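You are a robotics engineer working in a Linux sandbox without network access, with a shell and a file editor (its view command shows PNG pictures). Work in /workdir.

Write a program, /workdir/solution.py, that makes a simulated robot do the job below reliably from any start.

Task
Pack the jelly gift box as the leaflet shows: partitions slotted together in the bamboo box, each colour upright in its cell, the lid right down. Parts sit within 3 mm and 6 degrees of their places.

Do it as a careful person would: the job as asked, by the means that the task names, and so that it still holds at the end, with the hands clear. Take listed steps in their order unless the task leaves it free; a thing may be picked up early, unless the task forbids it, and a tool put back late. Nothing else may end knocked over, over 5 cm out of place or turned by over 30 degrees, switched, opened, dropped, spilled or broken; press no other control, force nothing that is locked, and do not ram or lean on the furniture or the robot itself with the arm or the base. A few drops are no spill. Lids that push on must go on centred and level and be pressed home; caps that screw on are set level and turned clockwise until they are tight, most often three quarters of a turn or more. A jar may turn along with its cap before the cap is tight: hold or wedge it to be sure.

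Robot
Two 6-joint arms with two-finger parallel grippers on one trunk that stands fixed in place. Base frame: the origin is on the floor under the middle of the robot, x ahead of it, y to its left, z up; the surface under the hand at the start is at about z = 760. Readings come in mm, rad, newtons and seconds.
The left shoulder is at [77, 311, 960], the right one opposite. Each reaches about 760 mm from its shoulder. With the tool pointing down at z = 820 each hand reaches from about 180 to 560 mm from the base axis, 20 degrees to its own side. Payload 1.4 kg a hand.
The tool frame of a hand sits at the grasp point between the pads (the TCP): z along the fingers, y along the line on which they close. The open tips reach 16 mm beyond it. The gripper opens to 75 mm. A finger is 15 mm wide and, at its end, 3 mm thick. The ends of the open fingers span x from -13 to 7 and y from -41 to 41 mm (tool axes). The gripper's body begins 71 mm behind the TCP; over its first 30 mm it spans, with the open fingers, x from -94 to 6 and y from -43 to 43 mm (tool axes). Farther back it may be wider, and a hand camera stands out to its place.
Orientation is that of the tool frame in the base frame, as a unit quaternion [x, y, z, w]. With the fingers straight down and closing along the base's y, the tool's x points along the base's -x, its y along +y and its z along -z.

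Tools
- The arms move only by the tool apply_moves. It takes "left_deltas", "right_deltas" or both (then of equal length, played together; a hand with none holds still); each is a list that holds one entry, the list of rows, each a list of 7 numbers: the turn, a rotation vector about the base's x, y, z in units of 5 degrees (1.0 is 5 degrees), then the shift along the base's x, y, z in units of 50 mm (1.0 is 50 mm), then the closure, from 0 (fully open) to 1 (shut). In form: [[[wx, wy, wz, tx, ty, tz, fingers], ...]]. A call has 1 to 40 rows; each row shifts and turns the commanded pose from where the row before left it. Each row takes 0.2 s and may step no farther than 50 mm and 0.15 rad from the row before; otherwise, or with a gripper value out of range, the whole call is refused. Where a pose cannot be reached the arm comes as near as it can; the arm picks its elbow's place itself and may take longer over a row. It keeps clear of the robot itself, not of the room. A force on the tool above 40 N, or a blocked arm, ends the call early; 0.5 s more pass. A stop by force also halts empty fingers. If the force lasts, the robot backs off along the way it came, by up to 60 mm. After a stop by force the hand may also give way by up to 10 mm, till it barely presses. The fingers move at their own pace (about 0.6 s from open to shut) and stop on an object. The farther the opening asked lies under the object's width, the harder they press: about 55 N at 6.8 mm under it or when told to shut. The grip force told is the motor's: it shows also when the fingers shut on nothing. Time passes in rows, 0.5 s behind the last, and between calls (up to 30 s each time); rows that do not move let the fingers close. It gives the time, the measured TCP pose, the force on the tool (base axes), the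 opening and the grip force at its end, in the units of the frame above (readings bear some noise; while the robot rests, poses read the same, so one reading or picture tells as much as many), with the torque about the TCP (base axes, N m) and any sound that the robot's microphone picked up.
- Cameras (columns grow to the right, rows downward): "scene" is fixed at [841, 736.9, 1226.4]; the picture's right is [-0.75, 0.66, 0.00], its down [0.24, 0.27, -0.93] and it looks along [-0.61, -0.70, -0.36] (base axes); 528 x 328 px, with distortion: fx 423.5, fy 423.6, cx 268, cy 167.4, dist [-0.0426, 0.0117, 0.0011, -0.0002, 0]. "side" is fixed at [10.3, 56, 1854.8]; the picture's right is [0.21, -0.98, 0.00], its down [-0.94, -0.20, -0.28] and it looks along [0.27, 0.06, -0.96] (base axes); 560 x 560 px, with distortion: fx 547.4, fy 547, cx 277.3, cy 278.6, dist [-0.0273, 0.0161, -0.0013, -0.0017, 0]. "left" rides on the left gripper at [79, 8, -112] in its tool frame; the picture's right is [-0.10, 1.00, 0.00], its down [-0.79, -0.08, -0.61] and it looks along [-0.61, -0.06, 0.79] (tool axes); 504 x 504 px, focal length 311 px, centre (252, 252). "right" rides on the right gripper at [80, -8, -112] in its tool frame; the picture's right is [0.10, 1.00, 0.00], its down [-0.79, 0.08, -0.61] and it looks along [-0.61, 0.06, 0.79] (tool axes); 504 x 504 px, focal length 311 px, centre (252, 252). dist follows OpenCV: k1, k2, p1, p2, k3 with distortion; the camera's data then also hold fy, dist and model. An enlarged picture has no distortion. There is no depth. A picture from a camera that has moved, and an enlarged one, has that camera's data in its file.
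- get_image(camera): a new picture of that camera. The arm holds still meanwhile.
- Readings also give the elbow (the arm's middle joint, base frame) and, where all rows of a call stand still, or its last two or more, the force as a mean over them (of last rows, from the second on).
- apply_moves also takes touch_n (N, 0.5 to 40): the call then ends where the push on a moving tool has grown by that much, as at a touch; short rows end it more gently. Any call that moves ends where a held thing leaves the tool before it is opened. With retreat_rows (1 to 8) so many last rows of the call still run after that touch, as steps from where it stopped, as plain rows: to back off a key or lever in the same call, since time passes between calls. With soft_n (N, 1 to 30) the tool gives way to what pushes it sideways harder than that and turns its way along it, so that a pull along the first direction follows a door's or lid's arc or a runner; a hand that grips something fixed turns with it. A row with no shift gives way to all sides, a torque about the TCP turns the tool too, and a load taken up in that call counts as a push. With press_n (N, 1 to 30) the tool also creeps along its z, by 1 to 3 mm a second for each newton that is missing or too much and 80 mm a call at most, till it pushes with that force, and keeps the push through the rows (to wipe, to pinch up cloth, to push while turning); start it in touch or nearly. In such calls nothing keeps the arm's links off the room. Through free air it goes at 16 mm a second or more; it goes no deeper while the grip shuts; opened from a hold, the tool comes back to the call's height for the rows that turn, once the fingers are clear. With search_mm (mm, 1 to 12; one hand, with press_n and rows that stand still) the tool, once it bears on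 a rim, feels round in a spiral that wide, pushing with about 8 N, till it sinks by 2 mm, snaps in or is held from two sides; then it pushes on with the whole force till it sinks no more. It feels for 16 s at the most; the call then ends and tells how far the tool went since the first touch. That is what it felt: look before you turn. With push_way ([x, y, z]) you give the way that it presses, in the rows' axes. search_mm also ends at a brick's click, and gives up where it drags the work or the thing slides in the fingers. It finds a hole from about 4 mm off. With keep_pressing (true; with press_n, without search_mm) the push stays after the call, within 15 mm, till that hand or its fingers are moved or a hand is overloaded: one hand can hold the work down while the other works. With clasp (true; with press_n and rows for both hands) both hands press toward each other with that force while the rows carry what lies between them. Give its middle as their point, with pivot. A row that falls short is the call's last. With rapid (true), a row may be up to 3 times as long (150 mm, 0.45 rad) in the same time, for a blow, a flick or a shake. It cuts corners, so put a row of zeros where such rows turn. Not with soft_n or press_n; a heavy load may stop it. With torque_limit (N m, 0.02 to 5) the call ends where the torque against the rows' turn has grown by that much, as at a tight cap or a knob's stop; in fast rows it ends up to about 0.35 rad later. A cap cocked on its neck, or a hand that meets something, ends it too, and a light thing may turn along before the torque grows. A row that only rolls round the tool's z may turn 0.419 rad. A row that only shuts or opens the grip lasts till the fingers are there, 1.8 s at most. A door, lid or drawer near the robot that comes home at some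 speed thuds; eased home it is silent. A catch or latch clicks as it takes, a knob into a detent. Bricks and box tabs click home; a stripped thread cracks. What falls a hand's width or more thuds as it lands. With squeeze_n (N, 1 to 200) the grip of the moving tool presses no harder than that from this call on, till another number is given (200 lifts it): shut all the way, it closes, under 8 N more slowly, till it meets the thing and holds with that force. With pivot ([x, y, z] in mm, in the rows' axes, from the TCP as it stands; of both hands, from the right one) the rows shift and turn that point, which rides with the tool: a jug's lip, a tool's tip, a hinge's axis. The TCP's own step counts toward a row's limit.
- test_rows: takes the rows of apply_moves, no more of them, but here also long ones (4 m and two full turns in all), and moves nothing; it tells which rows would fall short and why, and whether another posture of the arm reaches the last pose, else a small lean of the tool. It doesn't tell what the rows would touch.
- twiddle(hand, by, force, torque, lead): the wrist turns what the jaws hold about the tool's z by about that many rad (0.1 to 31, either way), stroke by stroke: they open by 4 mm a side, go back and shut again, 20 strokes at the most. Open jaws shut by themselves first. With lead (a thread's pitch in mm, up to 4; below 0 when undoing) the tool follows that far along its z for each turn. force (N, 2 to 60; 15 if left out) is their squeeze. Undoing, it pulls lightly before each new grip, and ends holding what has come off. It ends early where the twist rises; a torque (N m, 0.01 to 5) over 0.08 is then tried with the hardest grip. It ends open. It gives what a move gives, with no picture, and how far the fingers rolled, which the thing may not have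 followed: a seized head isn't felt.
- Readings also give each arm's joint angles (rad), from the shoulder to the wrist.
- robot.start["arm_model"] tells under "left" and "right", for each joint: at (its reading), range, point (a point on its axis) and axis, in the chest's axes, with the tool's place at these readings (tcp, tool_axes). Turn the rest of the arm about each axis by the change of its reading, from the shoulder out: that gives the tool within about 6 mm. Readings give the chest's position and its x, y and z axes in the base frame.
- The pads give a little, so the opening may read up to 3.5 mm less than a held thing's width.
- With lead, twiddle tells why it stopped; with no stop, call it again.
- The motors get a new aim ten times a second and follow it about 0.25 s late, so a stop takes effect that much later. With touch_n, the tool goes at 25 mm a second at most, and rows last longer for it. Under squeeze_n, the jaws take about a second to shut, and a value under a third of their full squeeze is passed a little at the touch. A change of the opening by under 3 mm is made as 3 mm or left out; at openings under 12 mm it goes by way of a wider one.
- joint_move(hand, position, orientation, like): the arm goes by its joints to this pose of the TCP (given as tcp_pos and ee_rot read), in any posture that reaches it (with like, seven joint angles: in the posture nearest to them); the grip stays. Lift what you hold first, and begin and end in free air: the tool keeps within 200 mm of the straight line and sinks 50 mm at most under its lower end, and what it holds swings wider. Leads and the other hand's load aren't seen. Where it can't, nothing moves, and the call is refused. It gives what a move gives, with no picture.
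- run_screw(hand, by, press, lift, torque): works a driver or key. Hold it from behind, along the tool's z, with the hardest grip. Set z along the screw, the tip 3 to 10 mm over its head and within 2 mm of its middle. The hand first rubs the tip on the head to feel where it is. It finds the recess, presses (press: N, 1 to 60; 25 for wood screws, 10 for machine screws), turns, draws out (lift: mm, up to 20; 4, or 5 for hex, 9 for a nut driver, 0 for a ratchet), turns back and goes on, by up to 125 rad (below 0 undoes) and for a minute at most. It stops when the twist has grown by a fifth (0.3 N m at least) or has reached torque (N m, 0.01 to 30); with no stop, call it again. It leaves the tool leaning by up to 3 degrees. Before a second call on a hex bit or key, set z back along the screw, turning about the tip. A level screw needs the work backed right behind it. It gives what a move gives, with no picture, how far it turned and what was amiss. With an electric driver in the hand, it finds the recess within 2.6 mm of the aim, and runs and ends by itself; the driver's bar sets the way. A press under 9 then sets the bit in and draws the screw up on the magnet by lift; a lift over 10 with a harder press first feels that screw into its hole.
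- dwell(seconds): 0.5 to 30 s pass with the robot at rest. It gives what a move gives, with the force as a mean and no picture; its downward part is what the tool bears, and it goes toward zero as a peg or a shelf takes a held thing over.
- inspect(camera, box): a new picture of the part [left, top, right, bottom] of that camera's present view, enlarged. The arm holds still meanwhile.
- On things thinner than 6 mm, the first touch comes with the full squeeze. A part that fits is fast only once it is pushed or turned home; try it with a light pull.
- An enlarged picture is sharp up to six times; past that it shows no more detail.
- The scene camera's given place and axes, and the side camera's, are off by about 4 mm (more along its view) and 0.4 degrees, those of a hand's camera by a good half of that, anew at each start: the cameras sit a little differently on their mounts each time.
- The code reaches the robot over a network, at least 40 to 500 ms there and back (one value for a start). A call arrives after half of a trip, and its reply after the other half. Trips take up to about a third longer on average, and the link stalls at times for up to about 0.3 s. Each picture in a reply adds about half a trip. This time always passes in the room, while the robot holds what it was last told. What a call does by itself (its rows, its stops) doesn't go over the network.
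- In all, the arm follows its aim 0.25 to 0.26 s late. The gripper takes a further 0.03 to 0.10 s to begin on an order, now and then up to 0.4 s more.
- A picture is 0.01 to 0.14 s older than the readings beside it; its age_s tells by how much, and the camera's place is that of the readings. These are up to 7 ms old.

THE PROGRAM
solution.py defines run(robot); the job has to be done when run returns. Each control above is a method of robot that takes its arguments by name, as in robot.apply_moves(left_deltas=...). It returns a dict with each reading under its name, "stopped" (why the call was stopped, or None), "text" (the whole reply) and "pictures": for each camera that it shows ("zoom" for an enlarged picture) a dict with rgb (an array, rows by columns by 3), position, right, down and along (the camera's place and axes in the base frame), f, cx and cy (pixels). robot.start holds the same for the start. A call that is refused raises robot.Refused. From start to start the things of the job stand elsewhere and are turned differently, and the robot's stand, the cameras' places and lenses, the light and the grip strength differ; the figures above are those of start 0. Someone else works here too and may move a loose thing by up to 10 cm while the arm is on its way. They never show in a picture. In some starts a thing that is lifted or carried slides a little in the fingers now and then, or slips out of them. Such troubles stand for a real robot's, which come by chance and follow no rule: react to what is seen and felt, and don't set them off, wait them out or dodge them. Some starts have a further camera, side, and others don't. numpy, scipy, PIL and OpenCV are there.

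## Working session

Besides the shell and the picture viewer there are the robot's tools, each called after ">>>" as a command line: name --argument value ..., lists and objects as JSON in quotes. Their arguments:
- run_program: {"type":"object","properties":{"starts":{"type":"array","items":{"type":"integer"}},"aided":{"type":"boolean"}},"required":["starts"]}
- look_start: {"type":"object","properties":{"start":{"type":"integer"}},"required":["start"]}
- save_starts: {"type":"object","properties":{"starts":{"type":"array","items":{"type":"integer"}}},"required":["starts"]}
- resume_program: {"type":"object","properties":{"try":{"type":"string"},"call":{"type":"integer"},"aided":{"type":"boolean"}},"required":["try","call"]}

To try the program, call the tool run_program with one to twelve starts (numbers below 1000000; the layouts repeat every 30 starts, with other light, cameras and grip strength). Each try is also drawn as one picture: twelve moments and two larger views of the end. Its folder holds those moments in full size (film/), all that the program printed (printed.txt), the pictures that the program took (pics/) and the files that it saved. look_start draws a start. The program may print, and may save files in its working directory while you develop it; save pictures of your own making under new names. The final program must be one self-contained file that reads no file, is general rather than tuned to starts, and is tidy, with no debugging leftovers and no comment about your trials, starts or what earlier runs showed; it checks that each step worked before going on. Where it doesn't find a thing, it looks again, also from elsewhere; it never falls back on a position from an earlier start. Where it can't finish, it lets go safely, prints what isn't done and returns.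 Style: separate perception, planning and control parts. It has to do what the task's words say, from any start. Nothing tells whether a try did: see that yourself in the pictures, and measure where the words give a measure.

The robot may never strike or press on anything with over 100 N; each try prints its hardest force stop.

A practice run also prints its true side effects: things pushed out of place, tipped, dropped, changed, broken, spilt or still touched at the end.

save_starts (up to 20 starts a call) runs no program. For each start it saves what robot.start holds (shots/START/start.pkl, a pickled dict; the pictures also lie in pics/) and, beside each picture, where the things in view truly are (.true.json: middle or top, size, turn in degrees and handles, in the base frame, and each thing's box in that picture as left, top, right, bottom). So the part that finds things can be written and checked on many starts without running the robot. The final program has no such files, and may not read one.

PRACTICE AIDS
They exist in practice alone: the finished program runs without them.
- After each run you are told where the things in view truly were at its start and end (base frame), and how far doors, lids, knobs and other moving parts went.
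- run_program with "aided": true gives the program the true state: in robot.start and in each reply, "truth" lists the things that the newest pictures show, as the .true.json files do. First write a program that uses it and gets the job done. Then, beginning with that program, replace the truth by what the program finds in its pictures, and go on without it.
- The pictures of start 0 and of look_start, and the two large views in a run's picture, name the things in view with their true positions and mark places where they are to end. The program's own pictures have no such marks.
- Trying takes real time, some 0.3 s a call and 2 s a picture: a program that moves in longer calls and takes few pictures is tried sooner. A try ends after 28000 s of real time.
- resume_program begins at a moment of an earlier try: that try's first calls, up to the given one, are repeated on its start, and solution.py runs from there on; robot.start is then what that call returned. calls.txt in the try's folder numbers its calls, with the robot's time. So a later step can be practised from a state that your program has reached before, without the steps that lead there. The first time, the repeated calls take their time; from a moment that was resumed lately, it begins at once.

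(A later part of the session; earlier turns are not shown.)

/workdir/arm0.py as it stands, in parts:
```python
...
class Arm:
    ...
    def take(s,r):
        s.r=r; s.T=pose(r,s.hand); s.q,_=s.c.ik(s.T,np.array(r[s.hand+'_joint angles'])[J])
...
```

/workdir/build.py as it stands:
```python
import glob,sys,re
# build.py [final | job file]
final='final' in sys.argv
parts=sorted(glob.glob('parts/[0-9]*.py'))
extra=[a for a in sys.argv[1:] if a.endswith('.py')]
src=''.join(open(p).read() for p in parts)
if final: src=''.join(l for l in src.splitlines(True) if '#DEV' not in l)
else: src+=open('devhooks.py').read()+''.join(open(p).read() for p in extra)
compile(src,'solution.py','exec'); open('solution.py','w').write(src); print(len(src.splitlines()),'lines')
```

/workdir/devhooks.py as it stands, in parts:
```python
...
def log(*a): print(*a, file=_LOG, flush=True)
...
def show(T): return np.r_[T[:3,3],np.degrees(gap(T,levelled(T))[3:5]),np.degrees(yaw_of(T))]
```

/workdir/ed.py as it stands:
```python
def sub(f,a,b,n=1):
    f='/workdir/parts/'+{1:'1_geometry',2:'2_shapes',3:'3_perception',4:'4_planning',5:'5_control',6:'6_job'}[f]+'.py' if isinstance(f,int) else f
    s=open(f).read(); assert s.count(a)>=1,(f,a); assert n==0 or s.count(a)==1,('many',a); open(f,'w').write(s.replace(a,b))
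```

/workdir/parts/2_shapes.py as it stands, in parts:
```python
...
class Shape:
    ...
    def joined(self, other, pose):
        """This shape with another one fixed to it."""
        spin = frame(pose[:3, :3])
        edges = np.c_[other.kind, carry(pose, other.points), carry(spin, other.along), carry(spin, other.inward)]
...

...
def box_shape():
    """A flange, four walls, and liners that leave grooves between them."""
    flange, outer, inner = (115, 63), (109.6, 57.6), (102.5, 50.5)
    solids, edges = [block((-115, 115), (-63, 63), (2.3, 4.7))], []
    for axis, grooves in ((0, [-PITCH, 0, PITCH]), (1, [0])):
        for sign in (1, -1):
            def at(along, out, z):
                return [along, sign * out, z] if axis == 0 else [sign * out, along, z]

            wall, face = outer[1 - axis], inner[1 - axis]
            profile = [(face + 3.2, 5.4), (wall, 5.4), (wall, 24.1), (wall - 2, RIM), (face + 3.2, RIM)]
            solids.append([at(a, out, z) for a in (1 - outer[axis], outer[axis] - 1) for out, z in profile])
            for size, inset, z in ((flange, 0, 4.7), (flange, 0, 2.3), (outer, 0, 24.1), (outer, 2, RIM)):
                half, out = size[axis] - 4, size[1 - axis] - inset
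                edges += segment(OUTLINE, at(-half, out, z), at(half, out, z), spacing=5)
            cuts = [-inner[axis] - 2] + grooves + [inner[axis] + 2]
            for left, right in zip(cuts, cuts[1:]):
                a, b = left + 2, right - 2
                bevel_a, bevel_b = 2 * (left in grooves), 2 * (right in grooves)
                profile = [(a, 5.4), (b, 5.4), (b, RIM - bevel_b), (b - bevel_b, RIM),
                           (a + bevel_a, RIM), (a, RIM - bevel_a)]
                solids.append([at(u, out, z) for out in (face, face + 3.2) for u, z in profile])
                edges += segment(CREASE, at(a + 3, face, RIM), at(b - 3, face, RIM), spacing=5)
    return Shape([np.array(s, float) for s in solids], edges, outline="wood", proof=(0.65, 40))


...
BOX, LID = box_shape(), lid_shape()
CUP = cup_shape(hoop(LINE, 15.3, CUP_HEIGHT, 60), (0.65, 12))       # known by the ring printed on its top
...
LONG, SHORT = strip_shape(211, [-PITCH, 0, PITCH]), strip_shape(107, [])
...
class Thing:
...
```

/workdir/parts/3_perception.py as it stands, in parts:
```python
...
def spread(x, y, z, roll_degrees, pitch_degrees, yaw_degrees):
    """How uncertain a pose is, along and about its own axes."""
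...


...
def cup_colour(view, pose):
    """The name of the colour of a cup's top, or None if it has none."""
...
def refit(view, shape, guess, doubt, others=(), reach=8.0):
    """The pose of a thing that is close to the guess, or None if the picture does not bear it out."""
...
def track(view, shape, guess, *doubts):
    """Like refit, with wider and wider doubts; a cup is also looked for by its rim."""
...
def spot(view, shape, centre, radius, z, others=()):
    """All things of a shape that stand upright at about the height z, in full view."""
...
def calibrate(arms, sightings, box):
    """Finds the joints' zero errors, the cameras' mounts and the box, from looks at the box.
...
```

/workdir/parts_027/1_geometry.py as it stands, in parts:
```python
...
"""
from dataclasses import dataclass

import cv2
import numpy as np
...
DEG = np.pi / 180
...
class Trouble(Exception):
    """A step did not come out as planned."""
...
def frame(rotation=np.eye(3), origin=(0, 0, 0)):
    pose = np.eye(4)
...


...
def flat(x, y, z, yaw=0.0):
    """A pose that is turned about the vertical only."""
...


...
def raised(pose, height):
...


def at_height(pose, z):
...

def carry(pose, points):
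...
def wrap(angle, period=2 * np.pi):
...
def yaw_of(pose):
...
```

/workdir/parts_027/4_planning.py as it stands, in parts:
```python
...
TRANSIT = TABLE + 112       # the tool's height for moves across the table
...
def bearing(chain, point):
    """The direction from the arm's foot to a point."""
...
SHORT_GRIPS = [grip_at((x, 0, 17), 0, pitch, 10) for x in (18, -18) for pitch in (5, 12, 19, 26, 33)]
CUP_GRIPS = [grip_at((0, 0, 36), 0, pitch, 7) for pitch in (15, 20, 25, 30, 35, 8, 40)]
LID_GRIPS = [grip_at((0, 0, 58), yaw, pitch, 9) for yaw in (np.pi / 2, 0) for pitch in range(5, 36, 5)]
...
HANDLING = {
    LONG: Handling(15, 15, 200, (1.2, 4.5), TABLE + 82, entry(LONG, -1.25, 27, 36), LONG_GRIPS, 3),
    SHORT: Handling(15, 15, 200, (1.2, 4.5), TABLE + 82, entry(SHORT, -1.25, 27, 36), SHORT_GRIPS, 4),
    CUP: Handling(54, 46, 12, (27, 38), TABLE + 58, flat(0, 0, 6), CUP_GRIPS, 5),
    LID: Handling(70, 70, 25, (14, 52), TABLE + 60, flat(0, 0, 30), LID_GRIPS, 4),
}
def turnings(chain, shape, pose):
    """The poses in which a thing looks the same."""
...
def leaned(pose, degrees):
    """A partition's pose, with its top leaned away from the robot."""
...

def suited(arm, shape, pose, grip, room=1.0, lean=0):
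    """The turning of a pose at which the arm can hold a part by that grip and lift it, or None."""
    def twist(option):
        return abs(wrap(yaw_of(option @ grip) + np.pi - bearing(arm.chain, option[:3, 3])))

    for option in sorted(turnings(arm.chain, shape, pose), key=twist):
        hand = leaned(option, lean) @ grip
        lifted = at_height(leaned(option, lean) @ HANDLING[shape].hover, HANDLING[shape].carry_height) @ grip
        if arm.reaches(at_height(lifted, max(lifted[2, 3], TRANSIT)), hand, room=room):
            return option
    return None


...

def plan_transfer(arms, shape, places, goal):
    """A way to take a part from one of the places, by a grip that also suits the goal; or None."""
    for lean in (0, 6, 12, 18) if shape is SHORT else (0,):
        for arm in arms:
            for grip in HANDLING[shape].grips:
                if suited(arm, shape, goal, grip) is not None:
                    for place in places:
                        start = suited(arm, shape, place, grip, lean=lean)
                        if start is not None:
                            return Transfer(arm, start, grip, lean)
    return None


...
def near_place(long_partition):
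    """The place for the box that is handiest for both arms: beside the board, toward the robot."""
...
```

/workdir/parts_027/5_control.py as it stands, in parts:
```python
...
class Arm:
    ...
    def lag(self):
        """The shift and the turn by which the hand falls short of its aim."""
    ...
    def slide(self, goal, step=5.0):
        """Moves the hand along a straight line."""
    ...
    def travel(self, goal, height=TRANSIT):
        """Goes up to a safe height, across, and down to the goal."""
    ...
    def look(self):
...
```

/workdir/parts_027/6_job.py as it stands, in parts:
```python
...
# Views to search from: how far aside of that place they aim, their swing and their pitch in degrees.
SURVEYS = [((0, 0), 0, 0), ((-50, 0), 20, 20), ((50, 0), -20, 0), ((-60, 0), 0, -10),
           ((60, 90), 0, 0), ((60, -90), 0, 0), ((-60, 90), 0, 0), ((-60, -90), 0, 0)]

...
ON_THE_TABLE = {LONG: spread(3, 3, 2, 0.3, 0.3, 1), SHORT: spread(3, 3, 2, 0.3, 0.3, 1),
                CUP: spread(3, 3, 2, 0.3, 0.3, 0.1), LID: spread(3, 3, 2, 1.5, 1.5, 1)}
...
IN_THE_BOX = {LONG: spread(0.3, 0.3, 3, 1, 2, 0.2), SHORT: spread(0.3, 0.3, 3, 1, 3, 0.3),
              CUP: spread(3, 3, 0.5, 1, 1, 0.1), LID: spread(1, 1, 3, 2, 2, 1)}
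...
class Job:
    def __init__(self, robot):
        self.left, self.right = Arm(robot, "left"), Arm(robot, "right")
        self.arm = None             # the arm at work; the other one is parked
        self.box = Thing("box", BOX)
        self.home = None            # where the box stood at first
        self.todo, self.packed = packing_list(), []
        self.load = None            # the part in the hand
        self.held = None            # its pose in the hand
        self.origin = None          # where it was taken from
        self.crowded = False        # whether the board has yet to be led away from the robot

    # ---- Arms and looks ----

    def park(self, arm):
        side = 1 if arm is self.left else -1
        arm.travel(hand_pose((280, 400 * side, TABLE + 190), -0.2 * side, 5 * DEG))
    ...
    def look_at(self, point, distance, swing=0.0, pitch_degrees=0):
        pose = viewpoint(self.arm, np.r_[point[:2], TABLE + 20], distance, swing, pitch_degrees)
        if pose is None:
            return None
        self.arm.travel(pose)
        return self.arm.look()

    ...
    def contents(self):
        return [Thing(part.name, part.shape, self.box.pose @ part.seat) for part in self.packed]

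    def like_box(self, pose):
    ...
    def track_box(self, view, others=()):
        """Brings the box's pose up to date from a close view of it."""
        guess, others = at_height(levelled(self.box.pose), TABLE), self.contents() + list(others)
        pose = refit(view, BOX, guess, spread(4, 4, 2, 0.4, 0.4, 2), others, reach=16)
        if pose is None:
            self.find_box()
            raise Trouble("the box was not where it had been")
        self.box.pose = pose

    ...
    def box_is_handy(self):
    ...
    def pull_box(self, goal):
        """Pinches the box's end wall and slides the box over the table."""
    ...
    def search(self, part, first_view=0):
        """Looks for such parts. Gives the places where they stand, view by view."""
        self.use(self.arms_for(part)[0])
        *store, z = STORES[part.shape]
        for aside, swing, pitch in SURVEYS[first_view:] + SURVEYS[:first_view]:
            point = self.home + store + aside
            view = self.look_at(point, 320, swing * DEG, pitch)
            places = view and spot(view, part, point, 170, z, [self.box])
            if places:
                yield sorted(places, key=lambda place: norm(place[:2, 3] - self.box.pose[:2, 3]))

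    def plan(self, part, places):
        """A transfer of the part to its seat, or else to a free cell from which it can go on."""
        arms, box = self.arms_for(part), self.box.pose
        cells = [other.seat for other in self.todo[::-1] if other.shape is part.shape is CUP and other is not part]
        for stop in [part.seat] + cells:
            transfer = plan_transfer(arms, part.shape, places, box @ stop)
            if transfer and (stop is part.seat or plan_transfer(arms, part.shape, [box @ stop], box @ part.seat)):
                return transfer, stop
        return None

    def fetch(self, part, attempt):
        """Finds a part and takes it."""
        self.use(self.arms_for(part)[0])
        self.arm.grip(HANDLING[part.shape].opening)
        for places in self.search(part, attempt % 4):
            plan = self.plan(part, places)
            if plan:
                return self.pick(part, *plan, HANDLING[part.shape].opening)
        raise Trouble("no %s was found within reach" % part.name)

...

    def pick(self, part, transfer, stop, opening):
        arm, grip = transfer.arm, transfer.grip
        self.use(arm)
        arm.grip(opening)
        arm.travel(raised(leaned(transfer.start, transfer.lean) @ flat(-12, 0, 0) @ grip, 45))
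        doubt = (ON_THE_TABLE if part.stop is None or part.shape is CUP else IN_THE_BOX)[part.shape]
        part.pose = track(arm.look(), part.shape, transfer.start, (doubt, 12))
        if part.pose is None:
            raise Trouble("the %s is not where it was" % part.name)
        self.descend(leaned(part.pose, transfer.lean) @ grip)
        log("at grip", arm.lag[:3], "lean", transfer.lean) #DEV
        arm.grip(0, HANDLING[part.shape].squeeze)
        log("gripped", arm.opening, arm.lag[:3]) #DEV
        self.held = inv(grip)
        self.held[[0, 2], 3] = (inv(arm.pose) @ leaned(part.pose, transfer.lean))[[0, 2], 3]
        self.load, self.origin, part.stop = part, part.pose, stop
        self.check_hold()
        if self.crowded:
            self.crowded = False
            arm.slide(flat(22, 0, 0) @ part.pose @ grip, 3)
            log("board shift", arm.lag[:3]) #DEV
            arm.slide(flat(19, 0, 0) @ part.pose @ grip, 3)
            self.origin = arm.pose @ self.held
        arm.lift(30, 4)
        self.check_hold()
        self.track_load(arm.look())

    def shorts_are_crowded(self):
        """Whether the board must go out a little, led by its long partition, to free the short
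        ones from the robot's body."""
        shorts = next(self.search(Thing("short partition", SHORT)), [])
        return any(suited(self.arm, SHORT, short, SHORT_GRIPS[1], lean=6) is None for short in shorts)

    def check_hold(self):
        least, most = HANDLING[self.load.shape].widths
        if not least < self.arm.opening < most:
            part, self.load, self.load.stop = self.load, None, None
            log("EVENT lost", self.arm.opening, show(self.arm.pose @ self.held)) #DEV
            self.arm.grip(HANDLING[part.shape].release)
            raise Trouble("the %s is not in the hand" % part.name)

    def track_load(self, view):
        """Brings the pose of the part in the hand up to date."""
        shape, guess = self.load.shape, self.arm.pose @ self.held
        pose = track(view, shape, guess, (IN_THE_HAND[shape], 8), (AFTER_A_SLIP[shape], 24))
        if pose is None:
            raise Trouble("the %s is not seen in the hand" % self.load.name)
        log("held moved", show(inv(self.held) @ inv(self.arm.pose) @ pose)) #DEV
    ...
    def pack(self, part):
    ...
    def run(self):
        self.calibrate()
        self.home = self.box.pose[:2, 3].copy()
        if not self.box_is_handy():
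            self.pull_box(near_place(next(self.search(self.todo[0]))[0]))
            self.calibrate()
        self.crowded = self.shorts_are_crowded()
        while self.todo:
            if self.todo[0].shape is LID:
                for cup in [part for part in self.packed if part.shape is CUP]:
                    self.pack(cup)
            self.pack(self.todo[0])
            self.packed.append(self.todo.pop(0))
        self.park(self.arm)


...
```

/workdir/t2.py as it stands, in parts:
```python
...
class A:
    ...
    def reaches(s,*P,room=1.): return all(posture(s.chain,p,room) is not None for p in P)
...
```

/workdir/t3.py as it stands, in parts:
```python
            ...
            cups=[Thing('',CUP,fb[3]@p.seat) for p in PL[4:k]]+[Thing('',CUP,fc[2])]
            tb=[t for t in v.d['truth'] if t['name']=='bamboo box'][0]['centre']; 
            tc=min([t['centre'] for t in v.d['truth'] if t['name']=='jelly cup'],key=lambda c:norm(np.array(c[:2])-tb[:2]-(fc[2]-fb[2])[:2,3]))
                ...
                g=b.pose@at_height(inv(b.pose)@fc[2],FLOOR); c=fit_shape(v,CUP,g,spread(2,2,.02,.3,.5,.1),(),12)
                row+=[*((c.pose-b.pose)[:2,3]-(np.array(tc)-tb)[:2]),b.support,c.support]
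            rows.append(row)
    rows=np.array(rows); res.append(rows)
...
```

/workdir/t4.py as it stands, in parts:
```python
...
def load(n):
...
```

```bash
cd /workdir && sed -i 's/^            rows.append(row)/            rows.append(row)\n            if max(norm(row[:2]),norm(row[4:6]))>1.7 or row[6]<.86: print("  ",S,n,k,np.array(row),show(b.pose),b.count)/' t3.py && python t3.py | grep "^  "
```

```text
   1 113 10 [ 2.33 -1.58  0.99  1.    2.28 -1.58  0.99  1.  ] [403.58 -51.43 759.1    0.06   0.3  -90.04] 217
   1 116 10 [ 1.72 -0.79  0.99  1.    1.68 -0.78  0.98  1.  ] [403.62 -51.35 759.02   0.07   0.29 -89.98] 223
   1 125 11 [1.92 0.67 0.99 1.   1.86 0.66 0.96 1.  ] [403.39 -51.89 759.23   0.09   0.2  -89.89] 172
   1 130 11 [1.91 0.53 0.95 1.   1.81 0.59 0.93 1.  ] [403.57 -52.18 758.99  -0.02   0.15 -89.96] 167
   4 47 4 [ 6.31 -2.74  1.    0.71  6.26 -3.02  0.9   0.74] [442.53 -47.2  761.45  -0.27   0.07 -71.46] 197
   4 54 4 [ 2.85 -0.33  1.    0.72  2.8  -0.59  0.87  0.72] [441.75 -48.04 760.48  -0.17   0.21 -71.51] 182
   4 56 4 [ 3.14 -0.41  1.    0.64  3.04 -0.69  0.87  0.64] [442.24 -47.92 760.25  -0.24   0.22 -71.55] 177
   4 60 4 [ 2.69  0.18  0.99  0.75  2.49 -0.08  0.86  0.75] [442.5  -48.42 760.12  -0.34   0.14 -71.67] 173
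   4 68 5 [ 3.05 -1.06  1.    0.89  2.94 -1.    0.94  0.89] [441.72 -48.23 760.81  -0.17   0.03 -71.39] 179
   4 108 10 [-0.63 -0.56  0.83  0.97 -1.85 -1.12  0.88  0.71] [438.35 -47.05 759.55   0.16   0.24 -71.62] 207
   4 112 10 [-1.83 -0.3   0.84  1.   -3.14 -0.81  0.89  0.86] [438.44 -47.   759.32   0.15   0.24 -71.6 ] 228
   4 120 11 [-1.04 -1.91  0.81  1.   -1.44 -2.04  0.81  0.89] [437.98 -48.49 759.4   -0.09   0.27 -71.58] 117
   7 66 4 [3.09 0.98 1.   1.   2.72 0.72 0.99 1.  ] [380.46  14.07 759.41  -0.36   0.24 -88.37] 200
   7 69 4 [3.96 1.38 1.   1.   3.58 1.13 0.98 1.  ] [380.83  13.97 759.66  -0.39   0.24 -88.36] 199
   7 77 5 [ 3.97 -1.29  1.    1.    3.65 -1.43  1.    1.  ] [380.7   14.08 760.03  -0.24   0.26 -88.29] 203
   7 93 7 [ 1.14 -1.33  0.99  1.    1.07 -1.68  0.98  0.95] [379.36  13.92 760.26   0.07   0.08 -88.09] 241
   7 109 9 [-1.49 -2.22  0.97  1.   -1.54 -2.23  0.97  1.  ] [379.09  14.19 759.07   0.01   0.12 -88.23] 256
   7 112 9 [-0.99 -1.31  0.99  1.   -1.03 -1.37  0.99  1.  ] [379.15  13.89 759.01  -0.04   0.16 -88.23] 255
   7 119 10 [-3.    1.25  0.97  1.   -3.27  1.19  0.98  1.  ] [378.26  15.15 758.56   0.2    0.25 -88.21] 228
   7 127 11 [-3.74 -2.1   0.96  1.   -3.79 -2.09  0.97  1.  ] [378.63  14.41 758.49   0.08   0.04 -88.27] 174
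   9 43 4 [ 1.94 -0.42  1.    0.97  1.38 -0.55  0.97  0.95] [450.36 -45.36 761.28  -0.28   0.23 -90.56] 217
   13 45 4 [-1.19 -1.19  1.    0.93 -1.57 -1.06  1.    0.93] [400.47 -85.75 760.42  -0.42  -0.07 -90.26] 213
   13 56 5 [-1.49  0.68  0.98  1.   -1.94  0.68  0.99  1.  ] [400.9  -85.15 760.55  -0.44   0.1  -90.35] 190
   13 67 6 [-0.82 -0.42  1.    1.   -0.7  -0.42  0.82  1.  ] [400.77 -86.28 759.43  -0.05  -0.14 -90.25] 221
   13 76 7 [-0.33  1.12  1.    1.   -0.3   1.25  0.81  1.  ] [400.23 -86.61 760.13  -0.01   0.12 -90.41] 193
   13 88 8 [ 1.86 -1.01  1.    1.    1.88 -1.08  0.83  1.  ] [400.62 -85.08 759.2    0.1    0.21 -90.42] 250
   13 110 10 [ 1.38 -1.25  0.94  1.    1.69 -1.23  0.97  1.  ] [399.52 -84.93 757.67   0.04  -0.13 -90.14] 220
   13 113 10 [ 2.05 -1.09  0.93  1.    2.45 -1.08  0.96  1.  ] [399.53 -84.8  757.61   0.04  -0.11 -90.15] 216
   13 116 10 [ 1.38 -0.84  0.93  1.    1.63 -0.82  0.94  1.  ] [400.01 -84.53 757.95   0.06  -0.17 -90.12] 220
   13 120 10 [ 1.96 -0.69  0.97  1.    2.53 -0.81  0.96  1.  ] [399.58 -85.15 757.77   0.    -0.01 -90.17] 215
   19 77 7 [-1.67 -1.07  0.99  0.88 -0.74 -0.22  0.77  1.  ] [ 398.04    0.05  758.87   -0.01   -0.12 -118.9 ] 183
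   19 80 7 [-1.51 -1.43  1.    0.92 -0.64 -0.78  0.78  1.  ] [ 398.3     0.23  758.8    -0.04   -0.15 -118.92] 189
   19 89 8 [-0.2   0.08  0.92  1.   -0.39 -0.11  0.83  1.  ] [ 397.97    0.63  758.95   -0.13    0.05 -119.15] 206
   19 99 9 [-0.04  0.37  0.93  0.88 -0.18 -0.36  0.76  1.  ] [ 398.08    0.81  758.73   -0.13    0.06 -119.13] 166
   19 102 9 [-0.14  0.56  0.93  1.   -0.4  -0.32  0.76  1.  ] [ 397.77    0.24  758.58   -0.18    0.1  -119.2 ] 171
   19 118 11 [-1.1   0.4   0.95  0.68 -0.27 -0.37  0.75  1.  ] [ 397.35    0.62  758.2     0.01    0.07 -118.9 ] 99
   19 125 11 [-0.85  0.64  0.96  0.72 -0.33  0.07  0.79  1.  ] [ 397.75    1.28  758.18    0.11    0.1  -118.82] 103
   19 132 11 [-1.88  1.07  0.92  0.63 -0.87  0.14  0.79  1.  ] [ 397.68    1.59  758.33   -0.02    0.07 -118.77] 105
   19 146 11 [-1.72  0.7   0.95  0.71 -0.91  0.01  0.85  0.97] [ 397.14    1.47  758.68    0.13    0.   -118.84] 111
   19 149 11 [-1.69  0.85  0.99  0.84 -1.1   0.42  0.9   1.  ] [ 397.      1.34  758.64    0.22    0.17 -118.87] 117
```

```bash
cd /workdir && python - <<'E'
s=open('t3.py').read()
s=s.replace("if t['name']=='bamboo box'][0]['centre']; ","if t['name']=='bamboo box'][0]; ty=tb['yaw']*DEG; tb=tb['centre']; TB=flat(*tb,yaw_of(fb[2])+wrap(ty-yaw_of(fb[2]),np.pi))")
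s=s.replace("*((c.pose-b.pose)[:2,3]-(np.array(tc)-tb)[:2])","*((inv(b.pose)@c.pose)[:2,3]-carry(inv(TB),tc)[:2])")
s=s.replace("or row[6]<.86","")
open('t3.py','w').write(s)
E
python t3.py
```

```text
1 13 plain mean [0.37 0.33] max 1.4 [0.95 1.  ] | divided [0.45 0.31] max 1.4 [0.92 1.  ]
   4 47 4 [5.32 2.89 1.   0.71 5.53 2.86 0.9  0.74] [442.53 -47.2  761.45  -0.27   0.07 -71.46] 197
   4 54 4 [1.97 0.4  1.   0.72 2.14 0.4  0.87 0.72] [441.75 -48.04 760.48  -0.17   0.21 -71.51] 182
   4 56 4 [2.14 0.6  1.   0.64 2.31 0.59 0.87 0.64] [442.24 -47.92 760.25  -0.24   0.22 -71.55] 177
4 12 plain mean [1.14 0.53] max 6.1 [0.81 0.64] | divided [1.28 0.19] max 6.2 [0.81 0.64]
7 10 plain mean [ 0.26 -0.03] max 0.9 [0.96 1.  ] | divided [ 0.44 -0.16] max 1.4 [0.97 0.95]
   9 43 4 [0.28 2.38 1.   0.97 0.31 2.13 0.97 0.95] [450.36 -45.36 761.28  -0.28   0.23 -90.56] 217
   9 46 4 [0.19 1.71 1.   1.   0.2  1.43 0.97 1.  ] [449.94 -44.96 761.16  -0.27   0.22 -90.55] 220
   9 69 6 [0.28 1.79 1.   1.   0.46 1.66 0.92 1.  ] [449.36 -45.01 760.42  -0.29   0.37 -90.74] 257
9 13 plain mean [0.09 1.01] max 2.4 [0.95 0.97] | divided [0.21 0.85] max 2.2 [0.88 0.92]
12 11 plain mean [-0.15  0.35] max 1.0 [0.98 1.  ] | divided [-0.03  0.29] max 1.0 [0.9 1. ]
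13 14 plain mean [0.19 0.14] max 1.2 [0.93 0.93] | divided [0.21 0.24] max 1.3 [0.81 0.93]
   19 77 7 [ 1.75 -0.99  0.99  0.88  0.5  -0.57  0.77  1.  ] [ 398.04    0.05  758.87   -0.01   -0.12 -118.9 ] 183
   19 80 7 [ 2.01 -0.65  1.    0.92  0.95 -0.2   0.78  1.  ] [ 398.3     0.23  758.8    -0.04   -0.15 -118.92] 189
   19 132 11 [-0.02 -2.17  0.92  0.63  0.19 -0.53  0.79  1.  ] [ 397.68    1.59  758.33   -0.02    0.07 -118.77] 105
   19 146 11 [ 0.23 -1.92  0.95  0.71  0.34 -0.59  0.85  0.97] [ 397.14    1.47  758.68    0.13    0.   -118.84] 111
   19 149 11 [ 0.08 -1.97  0.99  0.84  0.1  -1.01  0.9   1.  ] [ 397.      1.34  758.64    0.22    0.17 -118.87] 117
19 16 plain mean [ 0.33 -0.77] max 2.2 [0.92 0.63] | divided [ 0.39 -0.33] max 1.0 [0.75 0.97]
[0.32 0.19 0.98 0.96 0.42 0.19 0.93 0.98] [0.79 0.8  0.04 0.1  0.76 0.67 0.07 0.07]
```

```bash
cd /workdir && cat > p2.py <<'E'
from ed import sub
sub(2,'proof=(0.65, 40)','proof=(0.6, 40)')
sub(4,'(15, 20, 25, 30, 35, 8, 40)]','(15, 20, 25, 8, 0)]')
sub(4,'''def suited(arm, shape, pose, grip, room=1.0, lean=0):
    """The turning of a pose at which the arm can hold a part by that grip and lift it, or None."""
    def twist(option):
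        return abs(wrap(yaw_of(option @ grip) + np.pi - bearing(arm.chain, option[:3, 3])))

    for option in sorted(turnings(arm.chain, shape, pose), key=twist):
        hand = leaned(option, lean) @ grip
        lifted = at_height(leaned(option, lean) @ HANDLING[shape].hover, HANDLING[shape].carry_height) @ grip
        if arm.reaches(at_height(lifted, max(lifted[2, 3], TRANSIT)), hand, room=room):
            return option
    return None
''','''def approach(pose, grip):
    """The hand's pose for a close look at a part that it is about to take."""
    return raised(pose @ flat(-12, 0, 0) @ grip, 45)


def fingers_fit(cup, neighbours):
    """Whether the open fingers, to both sides of a cup along its y, miss the other cups."""
    places = [np.abs(carry(inv(cup), other.pose[:3, 3])[:2]) for other in neighbours if other.shape is CUP]
    return all(norm(place) < 20 or norm(np.maximum(place - (10, 33), 0)) > 21.5 for place in places)


def suited(arm, shape, pose, grip, room=1.0, lean=0, neighbours=()):
    """The turning of a pose at which the arm can come to a part, hold it by that grip and lift it; or None."""
    def twist(option):
        return abs(wrap(yaw_of(option @ grip) + np.pi - bearing(arm.chain, option[:3, 3])))

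    for option in sorted(turnings(arm.chain, shape, pose), key=twist):
        part = leaned(option, lean)
        lifted = at_height(part @ HANDLING[shape].hover, HANDLING[shape].carry_height) @ grip
        ways = [at_height(hand, max(hand[2, 3], TRANSIT)) for hand in (lifted, approach(part, grip))]
        if fingers_fit(option, neighbours) and arm.reaches(*ways, part @ grip, room=room):
            return option
    return None
''')
sub(4,'''def plan_transfer(arms, shape, places, goal):
    """A way to take a part from one of the places, by a grip that also suits the goal; or None."""
    for lean in (0, 6, 12, 18) if shape is SHORT else (0,):''','''def plan_transfer(arms, shape, places, goal, neighbours=()):
    """A way to take a part from one of the places, by a grip that also suits the goal; or None."""
    for lean in (0, 6, 12, 18, 24) if shape is SHORT else (0,):''')
sub(4,'start = suited(arm, shape, place, grip, lean=lean)','start = suited(arm, shape, place, grip, lean=lean, neighbours=neighbours)')

sub(6,'''SURVEYS = [((0, 0), 0, 0), ((-50, 0), 20, 20), ((50, 0), -20, 0), ((-60, 0), 0, -10),
           ((60, 90), 0, 0), ((60, -90), 0, 0), ((-60, 90), 0, 0), ((-60, -90), 0, 0)]''',
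'''SURVEYS = [((0, 0), 0, 0), ((-40, 0), 60, 0), ((50, 0), -20, 0), ((-40, 0), -60, 0), ((-50, 0), 20, 20),
           ((60, 90), 0, 0), ((60, -90), 0, 0), ((-60, 90), 0, 0), ((-60, -90), 0, 0)]''')
sub(6,'''        return [Thing(part.name, part.shape, self.box.pose @ part.seat) for part in self.packed]
''','''        return [Thing(part.name, CUP, self.box.pose @ part.seat) for part in self.packed if part.shape is CUP]
''')
sub(6,'pose = refit(view, BOX, guess, spread(4, 4, 2, 0.4, 0.4, 2), others, reach=16)','pose = refit(view, self.box.shape, guess, spread(4, 4, 2, 0.4, 0.4, 2), others, reach=16)')
sub(6,'''        """Looks for such parts. Gives the places where they stand, view by view."""''','''        """Looks for things of a part's shape. Gives those that it sees, view by view."""''')
sub(6,'''            places = view and spot(view, part, point, 170, z, [self.box])
            if places:
                yield sorted(places, key=lambda place: norm(place[:2, 3] - self.box.pose[:2, 3]))

    def plan(self, part, places):''','''            things = view and spot(view, part.shape, point, 170, z, [self.box])
            if things:
                yield sorted(things, key=lambda thing: norm(thing.pose[:2, 3] - self.box.pose[:2, 3]))

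    def plan(self, part, places, neighbours=()):''')
sub(6,'transfer = plan_transfer(arms, part.shape, places, box @ stop)','transfer = plan_transfer(arms, part.shape, places, box @ stop, neighbours)')
sub(6,'''        for places in self.search(part, attempt % 4):
            plan = self.plan(part, places)
            if plan:''','''        for things in self.search(part, attempt % 4):
            places = [thing.pose for thing in things if thing.colour == part.colour]
            plan = places and self.plan(part, places, things)
            if plan:''')
sub(6,'''        arm.travel(raised(leaned(transfer.start, transfer.lean) @ flat(-12, 0, 0) @ grip, 45))
        doubt = (ON_THE_TABLE if part.stop is None or part.shape is CUP else IN_THE_BOX)[part.shape]
        part.pose = track(arm.look(), part.shape, transfer.start, (doubt, 12))
        if part.pose is None:
            raise Trouble("the %s is not where it was" % part.name)
''','''        arm.travel(approach(leaned(transfer.start, transfer.lean), grip))
        part.pose = self.look_closely(part, transfer.start)
''')
sub(6,'''    def pick(self, part, transfer, stop, opening):''','''    def look_closely(self, part, guess):
        """The exact pose of a part that the hand is about to take."""
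        view, cups = self.arm.look(), []
        if part.shape is CUP and part.stop is None:
            cups = spot(view, CUP, guess[:3, 3], 80, guess[2, 3])
            for cup in cups:
                if cup.colour == part.colour and norm(cup.pose[:2, 3] - guess[:2, 3]) < 22:
                    guess = frame(guess[:3, :3], cup.pose[:3, 3])
        doubt = (ON_THE_TABLE if part.stop is None or part.shape is CUP else IN_THE_BOX)[part.shape]
        pose = track(view, part.shape, guess, (doubt, 12))
        if pose is None or part.colour and cup_colour(view, pose) not in (part.colour, None):
            raise Trouble("the %s is not where it was" % part.name)
        if not fingers_fit(pose, cups):
            raise Trouble("another cup stands in the fingers' way")
        return pose

    def pick(self, part, transfer, stop, opening):''')
sub(6,'''            self.crowded = False
            arm.slide(flat(22, 0, 0) @ part.pose @ grip, 3)
            log("board shift", arm.lag[:3]) #DEV
            arm.slide(flat(19, 0, 0) @ part.pose @ grip, 3)
            self.origin = arm.pose @ self.held
''','''            self.lead_board(22)
''')
sub(6,'''    def shorts_are_crowded(self):
        """Whether the board must go out a little, led by its long partition, to free the short
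        ones from the robot's body."""
        shorts = next(self.search(Thing("short partition", SHORT)), [])
        return any(suited(self.arm, SHORT, short, SHORT_GRIPS[1], lean=6) is None for short in shorts)
''','''    def shorts_are_crowded(self):
        """Whether a short partition stands too close to the robot's body to be taken."""
        for shorts in islice(self.search(Thing("short partition", SHORT)), 4):
            if any(suited(self.arm, SHORT, short.pose, SHORT_GRIPS[1], lean=12) is None for short in shorts):
                return True
            if len(shorts) == 3:
                break
        return False

    def lead_board(self, distance):
        """Slides the board away from the robot, by the long partition that stands in it."""
        arm, start, pushed = self.arm, self.arm.pose, 0
        self.crowded = False
        while pushed < 2.5 * distance and (gone := arm.pose[0, 3] - start[0, 3]) < distance - 2:
            pushed += min(distance - gone, 12)
            arm.slide(flat(pushed, 0, 0) @ start, 3)
            log("board shift", pushed, arm.lag[:3], arm.force) #DEV
        arm.slide(flat(arm.pose[0, 3] - start[0, 3] - 3, 0, 0) @ start, 3)
        self.origin = arm.pose @ self.held
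''')
sub(1,'from dataclasses import dataclass\n','from dataclasses import dataclass\nfrom itertools import islice\n')
sub(6,'''        if pose is None:
            raise Trouble("the %s is not seen in the hand" % self.load.name)
        log("held moved", show(inv(self.held) @ inv(self.arm.pose) @ pose)) #DEV
''','''        self.unseen = 0 if pose is not None else self.unseen + 1
        if self.unseen == 1:
            raise Trouble("the %s is not seen in the hand" % self.load.name)
        pose = guess if pose is None else pose      # the fingers' opening tells that it is still there
        log("held moved", show(inv(self.held) @ inv(self.arm.pose) @ pose)) #DEV
''')
sub(6,'''        self.origin = None          # where it was taken from
''','''        self.origin = None          # where it was taken from
        self.unseen = 0             # in how many pictures in a row it was not made out
''')
sub(6,'''        if not self.box_is_handy():
            self.pull_box(near_place(next(self.search(self.todo[0]))[0]))
            self.calibrate()
''','''        if not self.box_is_handy():
            goal = near_place(next(self.search(self.todo[0]))[0].pose)
            if norm(goal[:2, 3] - self.home) > 30:
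                self.pull_box(goal)
                self.calibrate()
''')
sub(6,'''            self.pack(self.todo[0])
            self.packed.append(self.todo.pop(0))
''','''            part = self.todo[0]
            self.pack(part)
            self.packed.append(self.todo.pop(0))
            if part.shape in (LONG, SHORT):
                self.box.shape = self.box.shape.joined(part.shape, part.seat)
''')
E
python p2.py && python build.py && python -V
```

```text
1497 lines
Python 3.13.15
```

>>> run_program --starts '[2,10,11,16,18,14]' --aided true

```text
start 2: the program ran to its end; ended at 1104 s after 686 calls; force stops 0; side effects: none; picture: runs/029_start2/film.png
truly, at the start (base frame, mm): bamboo box middle [394.0, -111.0, 773.0], turned -90.0 degrees; jelly cup middle [227.0, 219.0, 783.0], turned -97.0 degrees; jelly cup middle [219.0, 153.0, 783.0], turned -57.0 degrees; jelly cup middle [211.0, 86.0, 783.0], turned -17.0 degrees; jelly cup middle [293.0, 212.0, 783.0], turned 23.0 degrees; jelly cup middle [278.0, 79.0, 783.0], turned 103.0 degrees; jelly cup middle [360.0, 204.0, 783.0], turned 143.0 degrees; jelly cup middle [352.0, 137.0, 783.0], turned -177.0 degrees; jelly cup middle [344.0, 71.0, 783.0], turned -137.0 degrees; long partition middle [278.0, -370.0, 777.0], turned -90.0 degrees; short partition middle [176.0, -370.0, 777.0], turned -90.0 degrees; short partition middle [210.0, -370.0, 777.0], turned -90.0 degrees; short partition middle [244.0, -370.0, 777.0], turned -90.0 degrees; clear lid middle [383.0, -370.0, 799.0], turned -90.0 degrees; blue jelly cup middle [285.0, 145.0, 783.0], turned 63.0 degrees; partition board middle [305.0, -370.0, 767.0], turned -90.0 degrees
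truly, at the end (base frame, mm): bamboo box middle [397.0, -110.0, 773.0], turned -89.0 degrees; jelly cup middle [422.0, -85.0, 784.0], turned -143.0 degrees; jelly cup middle [421.0, -32.0, 784.0], turned -81.0 degrees; jelly cup middle [211.0, 86.0, 783.0], turned -17.0 degrees; jelly cup middle [423.0, -137.0, 784.0], turned -7.0 degrees; jelly cup middle [371.0, -138.0, 784.0], turned 94.0 degrees; jelly cup middle [424.0, -187.0, 784.0], turned 89.0 degrees; jelly cup middle [369.0, -85.0, 784.0], turned 162.0 degrees; jelly cup middle [370.0, -189.0, 784.0], turned -155.0 degrees; long partition middle [397.0, -110.0, 776.0], turned 91.0 degrees; short partition middle [398.0, -162.0, 776.0], turned -179.0 degrees; short partition middle [397.0, -111.0, 776.0], turned 1.0 degrees; short partition middle [396.0, -58.0, 776.0], turned 1.0 degrees; clear lid middle [399.0, -369.0, 799.0], turned -90.0 degrees; blue jelly cup middle [285.0, 145.0, 783.0], turned 63.0 degrees; jelly tray middle [285.0, 145.0, 766.0], turned -97.0 degrees
Trying again: the left arm fell short
Trying again: the left arm fell short
Trying again: the purple cup is not where it was
Trying again: the purple cup is not where it was
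Trying again: the purple cup is not where it was
Trying again: the purple cup is not where it was
Trying again: the purple cup is not where it was
Trying again: the red cup is not where it was
Trying again: the red cup is not where it was
Trying again: the red cup is not where it was
Trying again: the red cup is not where it was
Trying again: the red cup is not where it was
Trying again: the red cup is not where it was
Trying again: the red cup is not where it was
Trying again: the red cup is not where it was
Stopped: the red cup could not be packed

start 10: the program ran to its end; ended at 950 s after 431 calls; force stops 0; side effects: none; picture: runs/029_start10/film.png
truly, at the start (base frame, mm): bamboo box middle [508.0, -11.0, 773.0], turned -88.0 degrees; jelly cup middle [359.0, 337.0, 783.0], turned -91.0 degrees; jelly cup middle [358.0, 270.0, 783.0], turned -51.0 degrees; jelly cup middle [356.0, 203.0, 783.0], turned -11.0 degrees; jelly cup middle [426.0, 336.0, 783.0], turned 29.0 degrees; jelly cup middle [423.0, 202.0, 783.0], turned 109.0 degrees; jelly cup middle [493.0, 335.0, 783.0], turned 149.0 degrees; jelly cup middle [492.0, 268.0, 783.0], turned -171.0 degrees; jelly cup middle [490.0, 201.0, 783.0], turned -131.0 degrees; long partition middle [432.0, -270.0, 777.0], turned -91.0 degrees; short partition middle [330.0, -267.0, 777.0], turned -91.0 degrees; short partition middle [364.0, -268.0, 777.0], turned -91.0 degrees; short partition middle [398.0, -269.0, 777.0], turned -91.0 degrees; clear lid middle [537.0, -272.0, 799.0], turned -91.0 degrees; blue jelly cup middle [425.0, 269.0, 783.0], turned 69.0 degrees; jelly tray middle [425.0, 269.0, 766.0], turned -91.0 degrees
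truly, at the end (base frame, mm): bamboo box middle [396.0, 1.0, 773.0], turned -92.0 degrees; jelly cup middle [423.0, 26.0, 784.0], turned -137.0 degrees; jelly cup middle [424.0, 78.0, 784.0], turned -72.0 degrees; jelly cup middle [419.0, -76.0, 784.0], turned -40.0 degrees; jelly cup middle [370.0, 29.0, 784.0], turned -19.0 degrees; jelly cup middle [369.0, -22.0, 784.0], turned 76.0 degrees; jelly cup middle [372.0, 81.0, 784.0], turned 108.0 degrees; jelly cup middle [421.0, -24.0, 784.0], turned 149.0 degrees; jelly cup middle [368.0, -75.0, 784.0], turned -170.0 degrees; long partition middle [396.0, 1.0, 776.0], turned -92.0 degrees; short partition middle [394.0, -50.0, 776.0], turned 178.0 degrees; short partition middle [396.0, 2.0, 776.0], turned 178.0 degrees; short partition middle [398.0, 53.0, 776.0], turned 178.0 degrees; clear lid middle [396.0, 2.0, 798.0], turned -92.0 degrees; blue jelly cup middle [425.0, 269.0, 783.0], turned 69.0 degrees; jelly tray middle [425.0, 269.0, 766.0], turned -91.0 degrees

start 11: the program ran to its end; ended at 733 s after 331 calls; force stops 0; side effects: none; picture: runs/029_start11/film.png
truly, at the start (base frame, mm): bamboo box middle [439.0, -150.0, 773.0], turned -88.0 degrees; jelly cup middle [292.0, 160.0, 783.0], turned -75.0 degrees; jelly cup middle [297.0, 103.0, 783.0], turned 80.0 degrees; jelly cup middle [326.0, 31.0, 783.0], turned 5.0 degrees; jelly cup middle [356.0, 166.0, 783.0], turned -179.0 degrees; jelly cup middle [391.0, 48.0, 783.0], turned 125.0 degrees; jelly cup middle [422.0, 194.0, 783.0], turned 165.0 degrees; jelly cup middle [439.0, 129.0, 783.0], turned -155.0 degrees; jelly cup middle [456.0, 64.0, 783.0], turned -115.0 degrees; long partition middle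 [382.0, -421.0, 777.0], turned -88.0 degrees; short partition middle [280.0, -424.0, 777.0], turned -88.0 degrees; short partition middle [314.0, -423.0, 777.0], turned -88.0 degrees; short partition middle [348.0, -422.0, 777.0], turned -88.0 degrees; clear lid middle [487.0, -417.0, 799.0], turned -88.0 degrees; blue jelly cup middle [374.0, 112.0, 783.0], turned 85.0 degrees; jelly tray middle [374.0, 112.0, 766.0], turned -75.0 degrees
truly, at the end (base frame, mm): bamboo box middle [392.0, -152.0, 773.0], turned -88.0 degrees; jelly cup middle [292.0, 160.0, 783.0], turned -75.0 degrees; jelly cup middle [297.0, 103.0, 783.0], turned 80.0 degrees; jelly cup middle [420.0, -229.0, 784.0], turned -38.0 degrees; jelly cup middle [383.0, 154.0, 783.0], turned -178.0 degrees; jelly cup middle [391.0, 48.0, 783.0], turned 125.0 degrees; jelly cup middle [422.0, 194.0, 783.0], turned 165.0 degrees; jelly cup middle [439.0, 129.0, 783.0], turned -155.0 degrees; jelly cup middle [368.0, -229.0, 784.0], turned -147.0 degrees; long partition middle [392.0, -152.0, 776.0], turned 92.0 degrees; short partition middle [394.0, -204.0, 776.0], turned 2.0 degrees; short partition middle [393.0, -151.0, 776.0], turned 2.0 degrees; short partition middle [391.0, -100.0, 776.0], turned 2.0 degrees; clear lid middle [488.0, -417.0, 799.0], turned -88.0 degrees; blue jelly cup middle [374.0, 112.0, 783.0], turned 85.0 degrees; jelly tray middle [374.0, 112.0, 766.0], turned -75.0 degrees
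Trying again: the green cup is not where it was
Trying again: the green cup is not where it was
Trying again: the green cup is not where it was
Trying again: the green cup is not where it was
Trying again: the green cup is not where it was
Trying again: the green cup is not where it was
Trying again: the green cup is not where it was
Trying again: the green cup is not where it was
Stopped: the green cup could not be packed

start 16: the program ran to its end; ended at 805 s after 414 calls; force stops 0; side effects: jb cup0 is still touched; jb cup0 does not stay where it was left; picture: runs/029_start16/film.png
truly, at the start (base frame, mm): bamboo box middle [450.0, -150.0, 773.0], turned -90.0 degrees; jelly cup middle [320.0, 181.0, 783.0], turned -99.0 degrees; jelly cup middle [310.0, 115.0, 783.0], turned -59.0 degrees; jelly cup middle [300.0, 31.0, 783.0], turned 124.0 degrees; jelly cup middle [386.0, 171.0, 783.0], turned 21.0 degrees; jelly cup middle [366.0, 39.0, 783.0], turned 101.0 degrees; jelly cup middle [452.0, 161.0, 783.0], turned 141.0 degrees; jelly cup middle [442.0, 95.0, 783.0], turned -179.0 degrees; jelly cup middle [432.0, 29.0, 783.0], turned -139.0 degrees; long partition middle [378.0, -409.0, 777.0], turned -94.0 degrees; short partition middle [276.0, -402.0, 777.0], turned -94.0 degrees; short partition middle [310.0, -404.0, 777.0], turned -94.0 degrees; short partition middle [344.0, -407.0, 777.0], turned -94.0 degrees; clear lid middle [483.0, -415.0, 799.0], turned -94.0 degrees; blue jelly cup middle [376.0, 105.0, 783.0], turned 61.0 degrees; jelly tray middle [376.0, 105.0, 766.0], turned -99.0 degrees
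truly, at the end (base frame, mm): bamboo box middle [401.0, -141.0, 773.0], turned -94.0 degrees; jelly cup middle [350.0, -28.0, 810.0], turned -126.0 degrees; jelly cup middle [310.0, 115.0, 783.0], turned -59.0 degrees; jelly cup middle [422.0, -220.0, 784.0], turned 83.0 degrees; jelly cup middle [426.0, -168.0, 784.0], turned -23.0 degrees; jelly cup middle [374.0, -165.0, 784.0], turned 86.0 degrees; jelly cup middle [452.0, 161.0, 783.0], turned 141.0 degrees; jelly cup middle [442.0, 95.0, 783.0], turned -179.0 degrees; jelly cup middle [370.0, -217.0, 784.0], turned -165.0 degrees; long partition middle [401.0, -141.0, 776.0], turned 86.0 degrees; short partition middle [398.0, -193.0, 776.0], turned -4.0 degrees; short partition middle [402.0, -141.0, 776.0], turned -4.0 degrees; short partition middle [405.0, -89.0, 776.0], turned -4.0 degrees; clear lid middle [483.0, -415.0, 799.0], turned -94.0 degrees; blue jelly cup middle [376.0, 105.0, 783.0], turned 61.0 degrees; jelly tray middle [376.0, 105.0, 766.0], turned -99.0 degrees
Trying again: the orange cup is not where it was
Trying again: the orange cup is not seen in the hand
Trying again: the orange cup is not seen in the hand
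Trying again: the seat of the orange cup is out of reach
Trying again: the seat of the orange cup is out of reach
Trying again: the seat of the orange cup is out of reach
Trying again: the seat of the orange cup is out of reach
Trying again: the seat of the orange cup is out of reach
Stopped: the orange cup could not be packed

start 18: the program ran to its end; ended at 1001 s after 465 calls; force stops 0; side effects: none; picture: runs/029_start18/film.png
truly, at the start (base frame, mm): bamboo box middle [567.0, 60.0, 773.0], turned -88.0 degrees; jelly cup middle [409.0, 377.0, 783.0], turned -88.0 degrees; jelly cup middle [412.0, 323.0, 783.0], turned -63.0 degrees; jelly cup middle [414.0, 243.0, 783.0], turned -8.0 degrees; jelly cup middle [476.0, 379.0, 783.0], turned 32.0 degrees; jelly cup middle [481.0, 245.0, 783.0], turned 112.0 degrees; jelly cup middle [543.0, 382.0, 783.0], turned 152.0 degrees; jelly cup middle [545.0, 315.0, 783.0], turned -168.0 degrees; jelly cup middle [566.0, 237.0, 783.0], turned -51.0 degrees; long partition middle [477.0, -220.0, 777.0], turned -89.0 degrees; short partition middle [375.0, -221.0, 777.0], turned -89.0 degrees; short partition middle [409.0, -221.0, 777.0], turned -89.0 degrees; short partition middle [443.0, -221.0, 777.0], turned -89.0 degrees; clear lid middle [582.0, -219.0, 799.0], turned -89.0 degrees; blue jelly cup middle [478.0, 312.0, 783.0], turned 72.0 degrees; jelly tray middle [479.0, 312.0, 766.0], turned -88.0 degrees
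truly, at the end (base frame, mm): bamboo box middle [416.0, 54.0, 773.0], turned -89.0 degrees; jelly cup middle [391.0, 27.0, 784.0], turned -165.0 degrees; jelly cup middle [441.0, 133.0, 784.0], turned -91.0 degrees; jelly cup middle [444.0, -24.0, 784.0], turned -40.0 degrees; jelly cup middle [389.0, 80.0, 784.0], turned -13.0 degrees; jelly cup middle [441.0, 81.0, 784.0], turned 89.0 degrees; jelly cup middle [388.0, 132.0, 784.0], turned 115.0 degrees; jelly cup middle [441.0, 29.0, 784.0], turned 155.0 degrees; jelly cup middle [391.0, -24.0, 784.0], turned -81.0 degrees; long partition middle [417.0, 54.0, 776.0], turned -89.0 degrees; short partition middle [417.0, 2.0, 776.0], turned -179.0 degrees; short partition middle [416.0, 106.0, 776.0], turned -179.0 degrees; short partition middle [416.0, 54.0, 776.0], turned -179.0 degrees; clear lid middle [416.0, 55.0, 798.0], turned -89.0 degrees; blue jelly cup middle [478.0, 312.0, 783.0], turned 72.0 degrees; jelly tray middle [479.0, 312.0, 766.0], turned -88.0 degrees

start 14: the program ran to its end; ended at 1024 s after 476 calls; force stops 0; side effects: none; picture: runs/029_start14/film.png
truly, at the start (base frame, mm): bamboo box middle [499.0, -94.0, 773.0], turned -71.0 degrees; jelly cup middle [376.0, 244.0, 783.0], turned -93.0 degrees; jelly cup middle [372.0, 177.0, 783.0], turned -53.0 degrees; jelly cup middle [369.0, 110.0, 783.0], turned -13.0 degrees; jelly cup middle [443.0, 241.0, 783.0], turned 27.0 degrees; jelly cup middle [435.0, 107.0, 783.0], turned 107.0 degrees; jelly cup middle [509.0, 237.0, 783.0], turned 147.0 degrees; jelly cup middle [506.0, 170.0, 783.0], turned -173.0 degrees; jelly cup middle [516.0, 86.0, 783.0], turned -150.0 degrees; long partition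 middle [428.0, -370.0, 777.0], turned -90.0 degrees; short partition middle [326.0, -370.0, 777.0], turned -90.0 degrees; short partition middle [360.0, -370.0, 777.0], turned -90.0 degrees; short partition middle [394.0, -370.0, 777.0], turned -90.0 degrees; clear lid middle [533.0, -370.0, 799.0], turned -90.0 degrees; partition board middle [455.0, -370.0, 767.0], turned -90.0 degrees; blue jelly cup middle [439.0, 174.0, 783.0], turned 67.0 degrees
truly, at the end (base frame, mm): bamboo box middle [387.0, -100.0, 773.0], turned -90.0 degrees; jelly cup middle [412.0, -73.0, 784.0], turned -130.0 degrees; jelly cup middle [413.0, -22.0, 784.0], turned -75.0 degrees; jelly cup middle [412.0, -178.0, 784.0], turned -43.0 degrees; jelly cup middle [360.0, -74.0, 784.0], turned -17.0 degrees; jelly cup middle [360.0, -125.0, 784.0], turned 79.0 degrees; jelly cup middle [361.0, -23.0, 784.0], turned 107.0 degrees; jelly cup middle [412.0, -127.0, 784.0], turned 152.0 degrees; jelly cup middle [361.0, -180.0, 784.0], turned 177.0 degrees; long partition middle [387.0, -100.0, 776.0], turned 90.0 degrees; short partition middle [387.0, -153.0, 776.0], turned 0.0 degrees; short partition middle [387.0, -100.0, 776.0], turned 0.0 degrees; short partition middle [387.0, -48.0, 776.0], turned 0.0 degrees; clear lid middle [386.0, -100.0, 798.0], turned -90.0 degrees; partition board middle [456.0, -370.0, 767.0], turned -90.0 degrees; blue jelly cup middle [439.0, 174.0, 783.0], turned 67.0 degrees
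```

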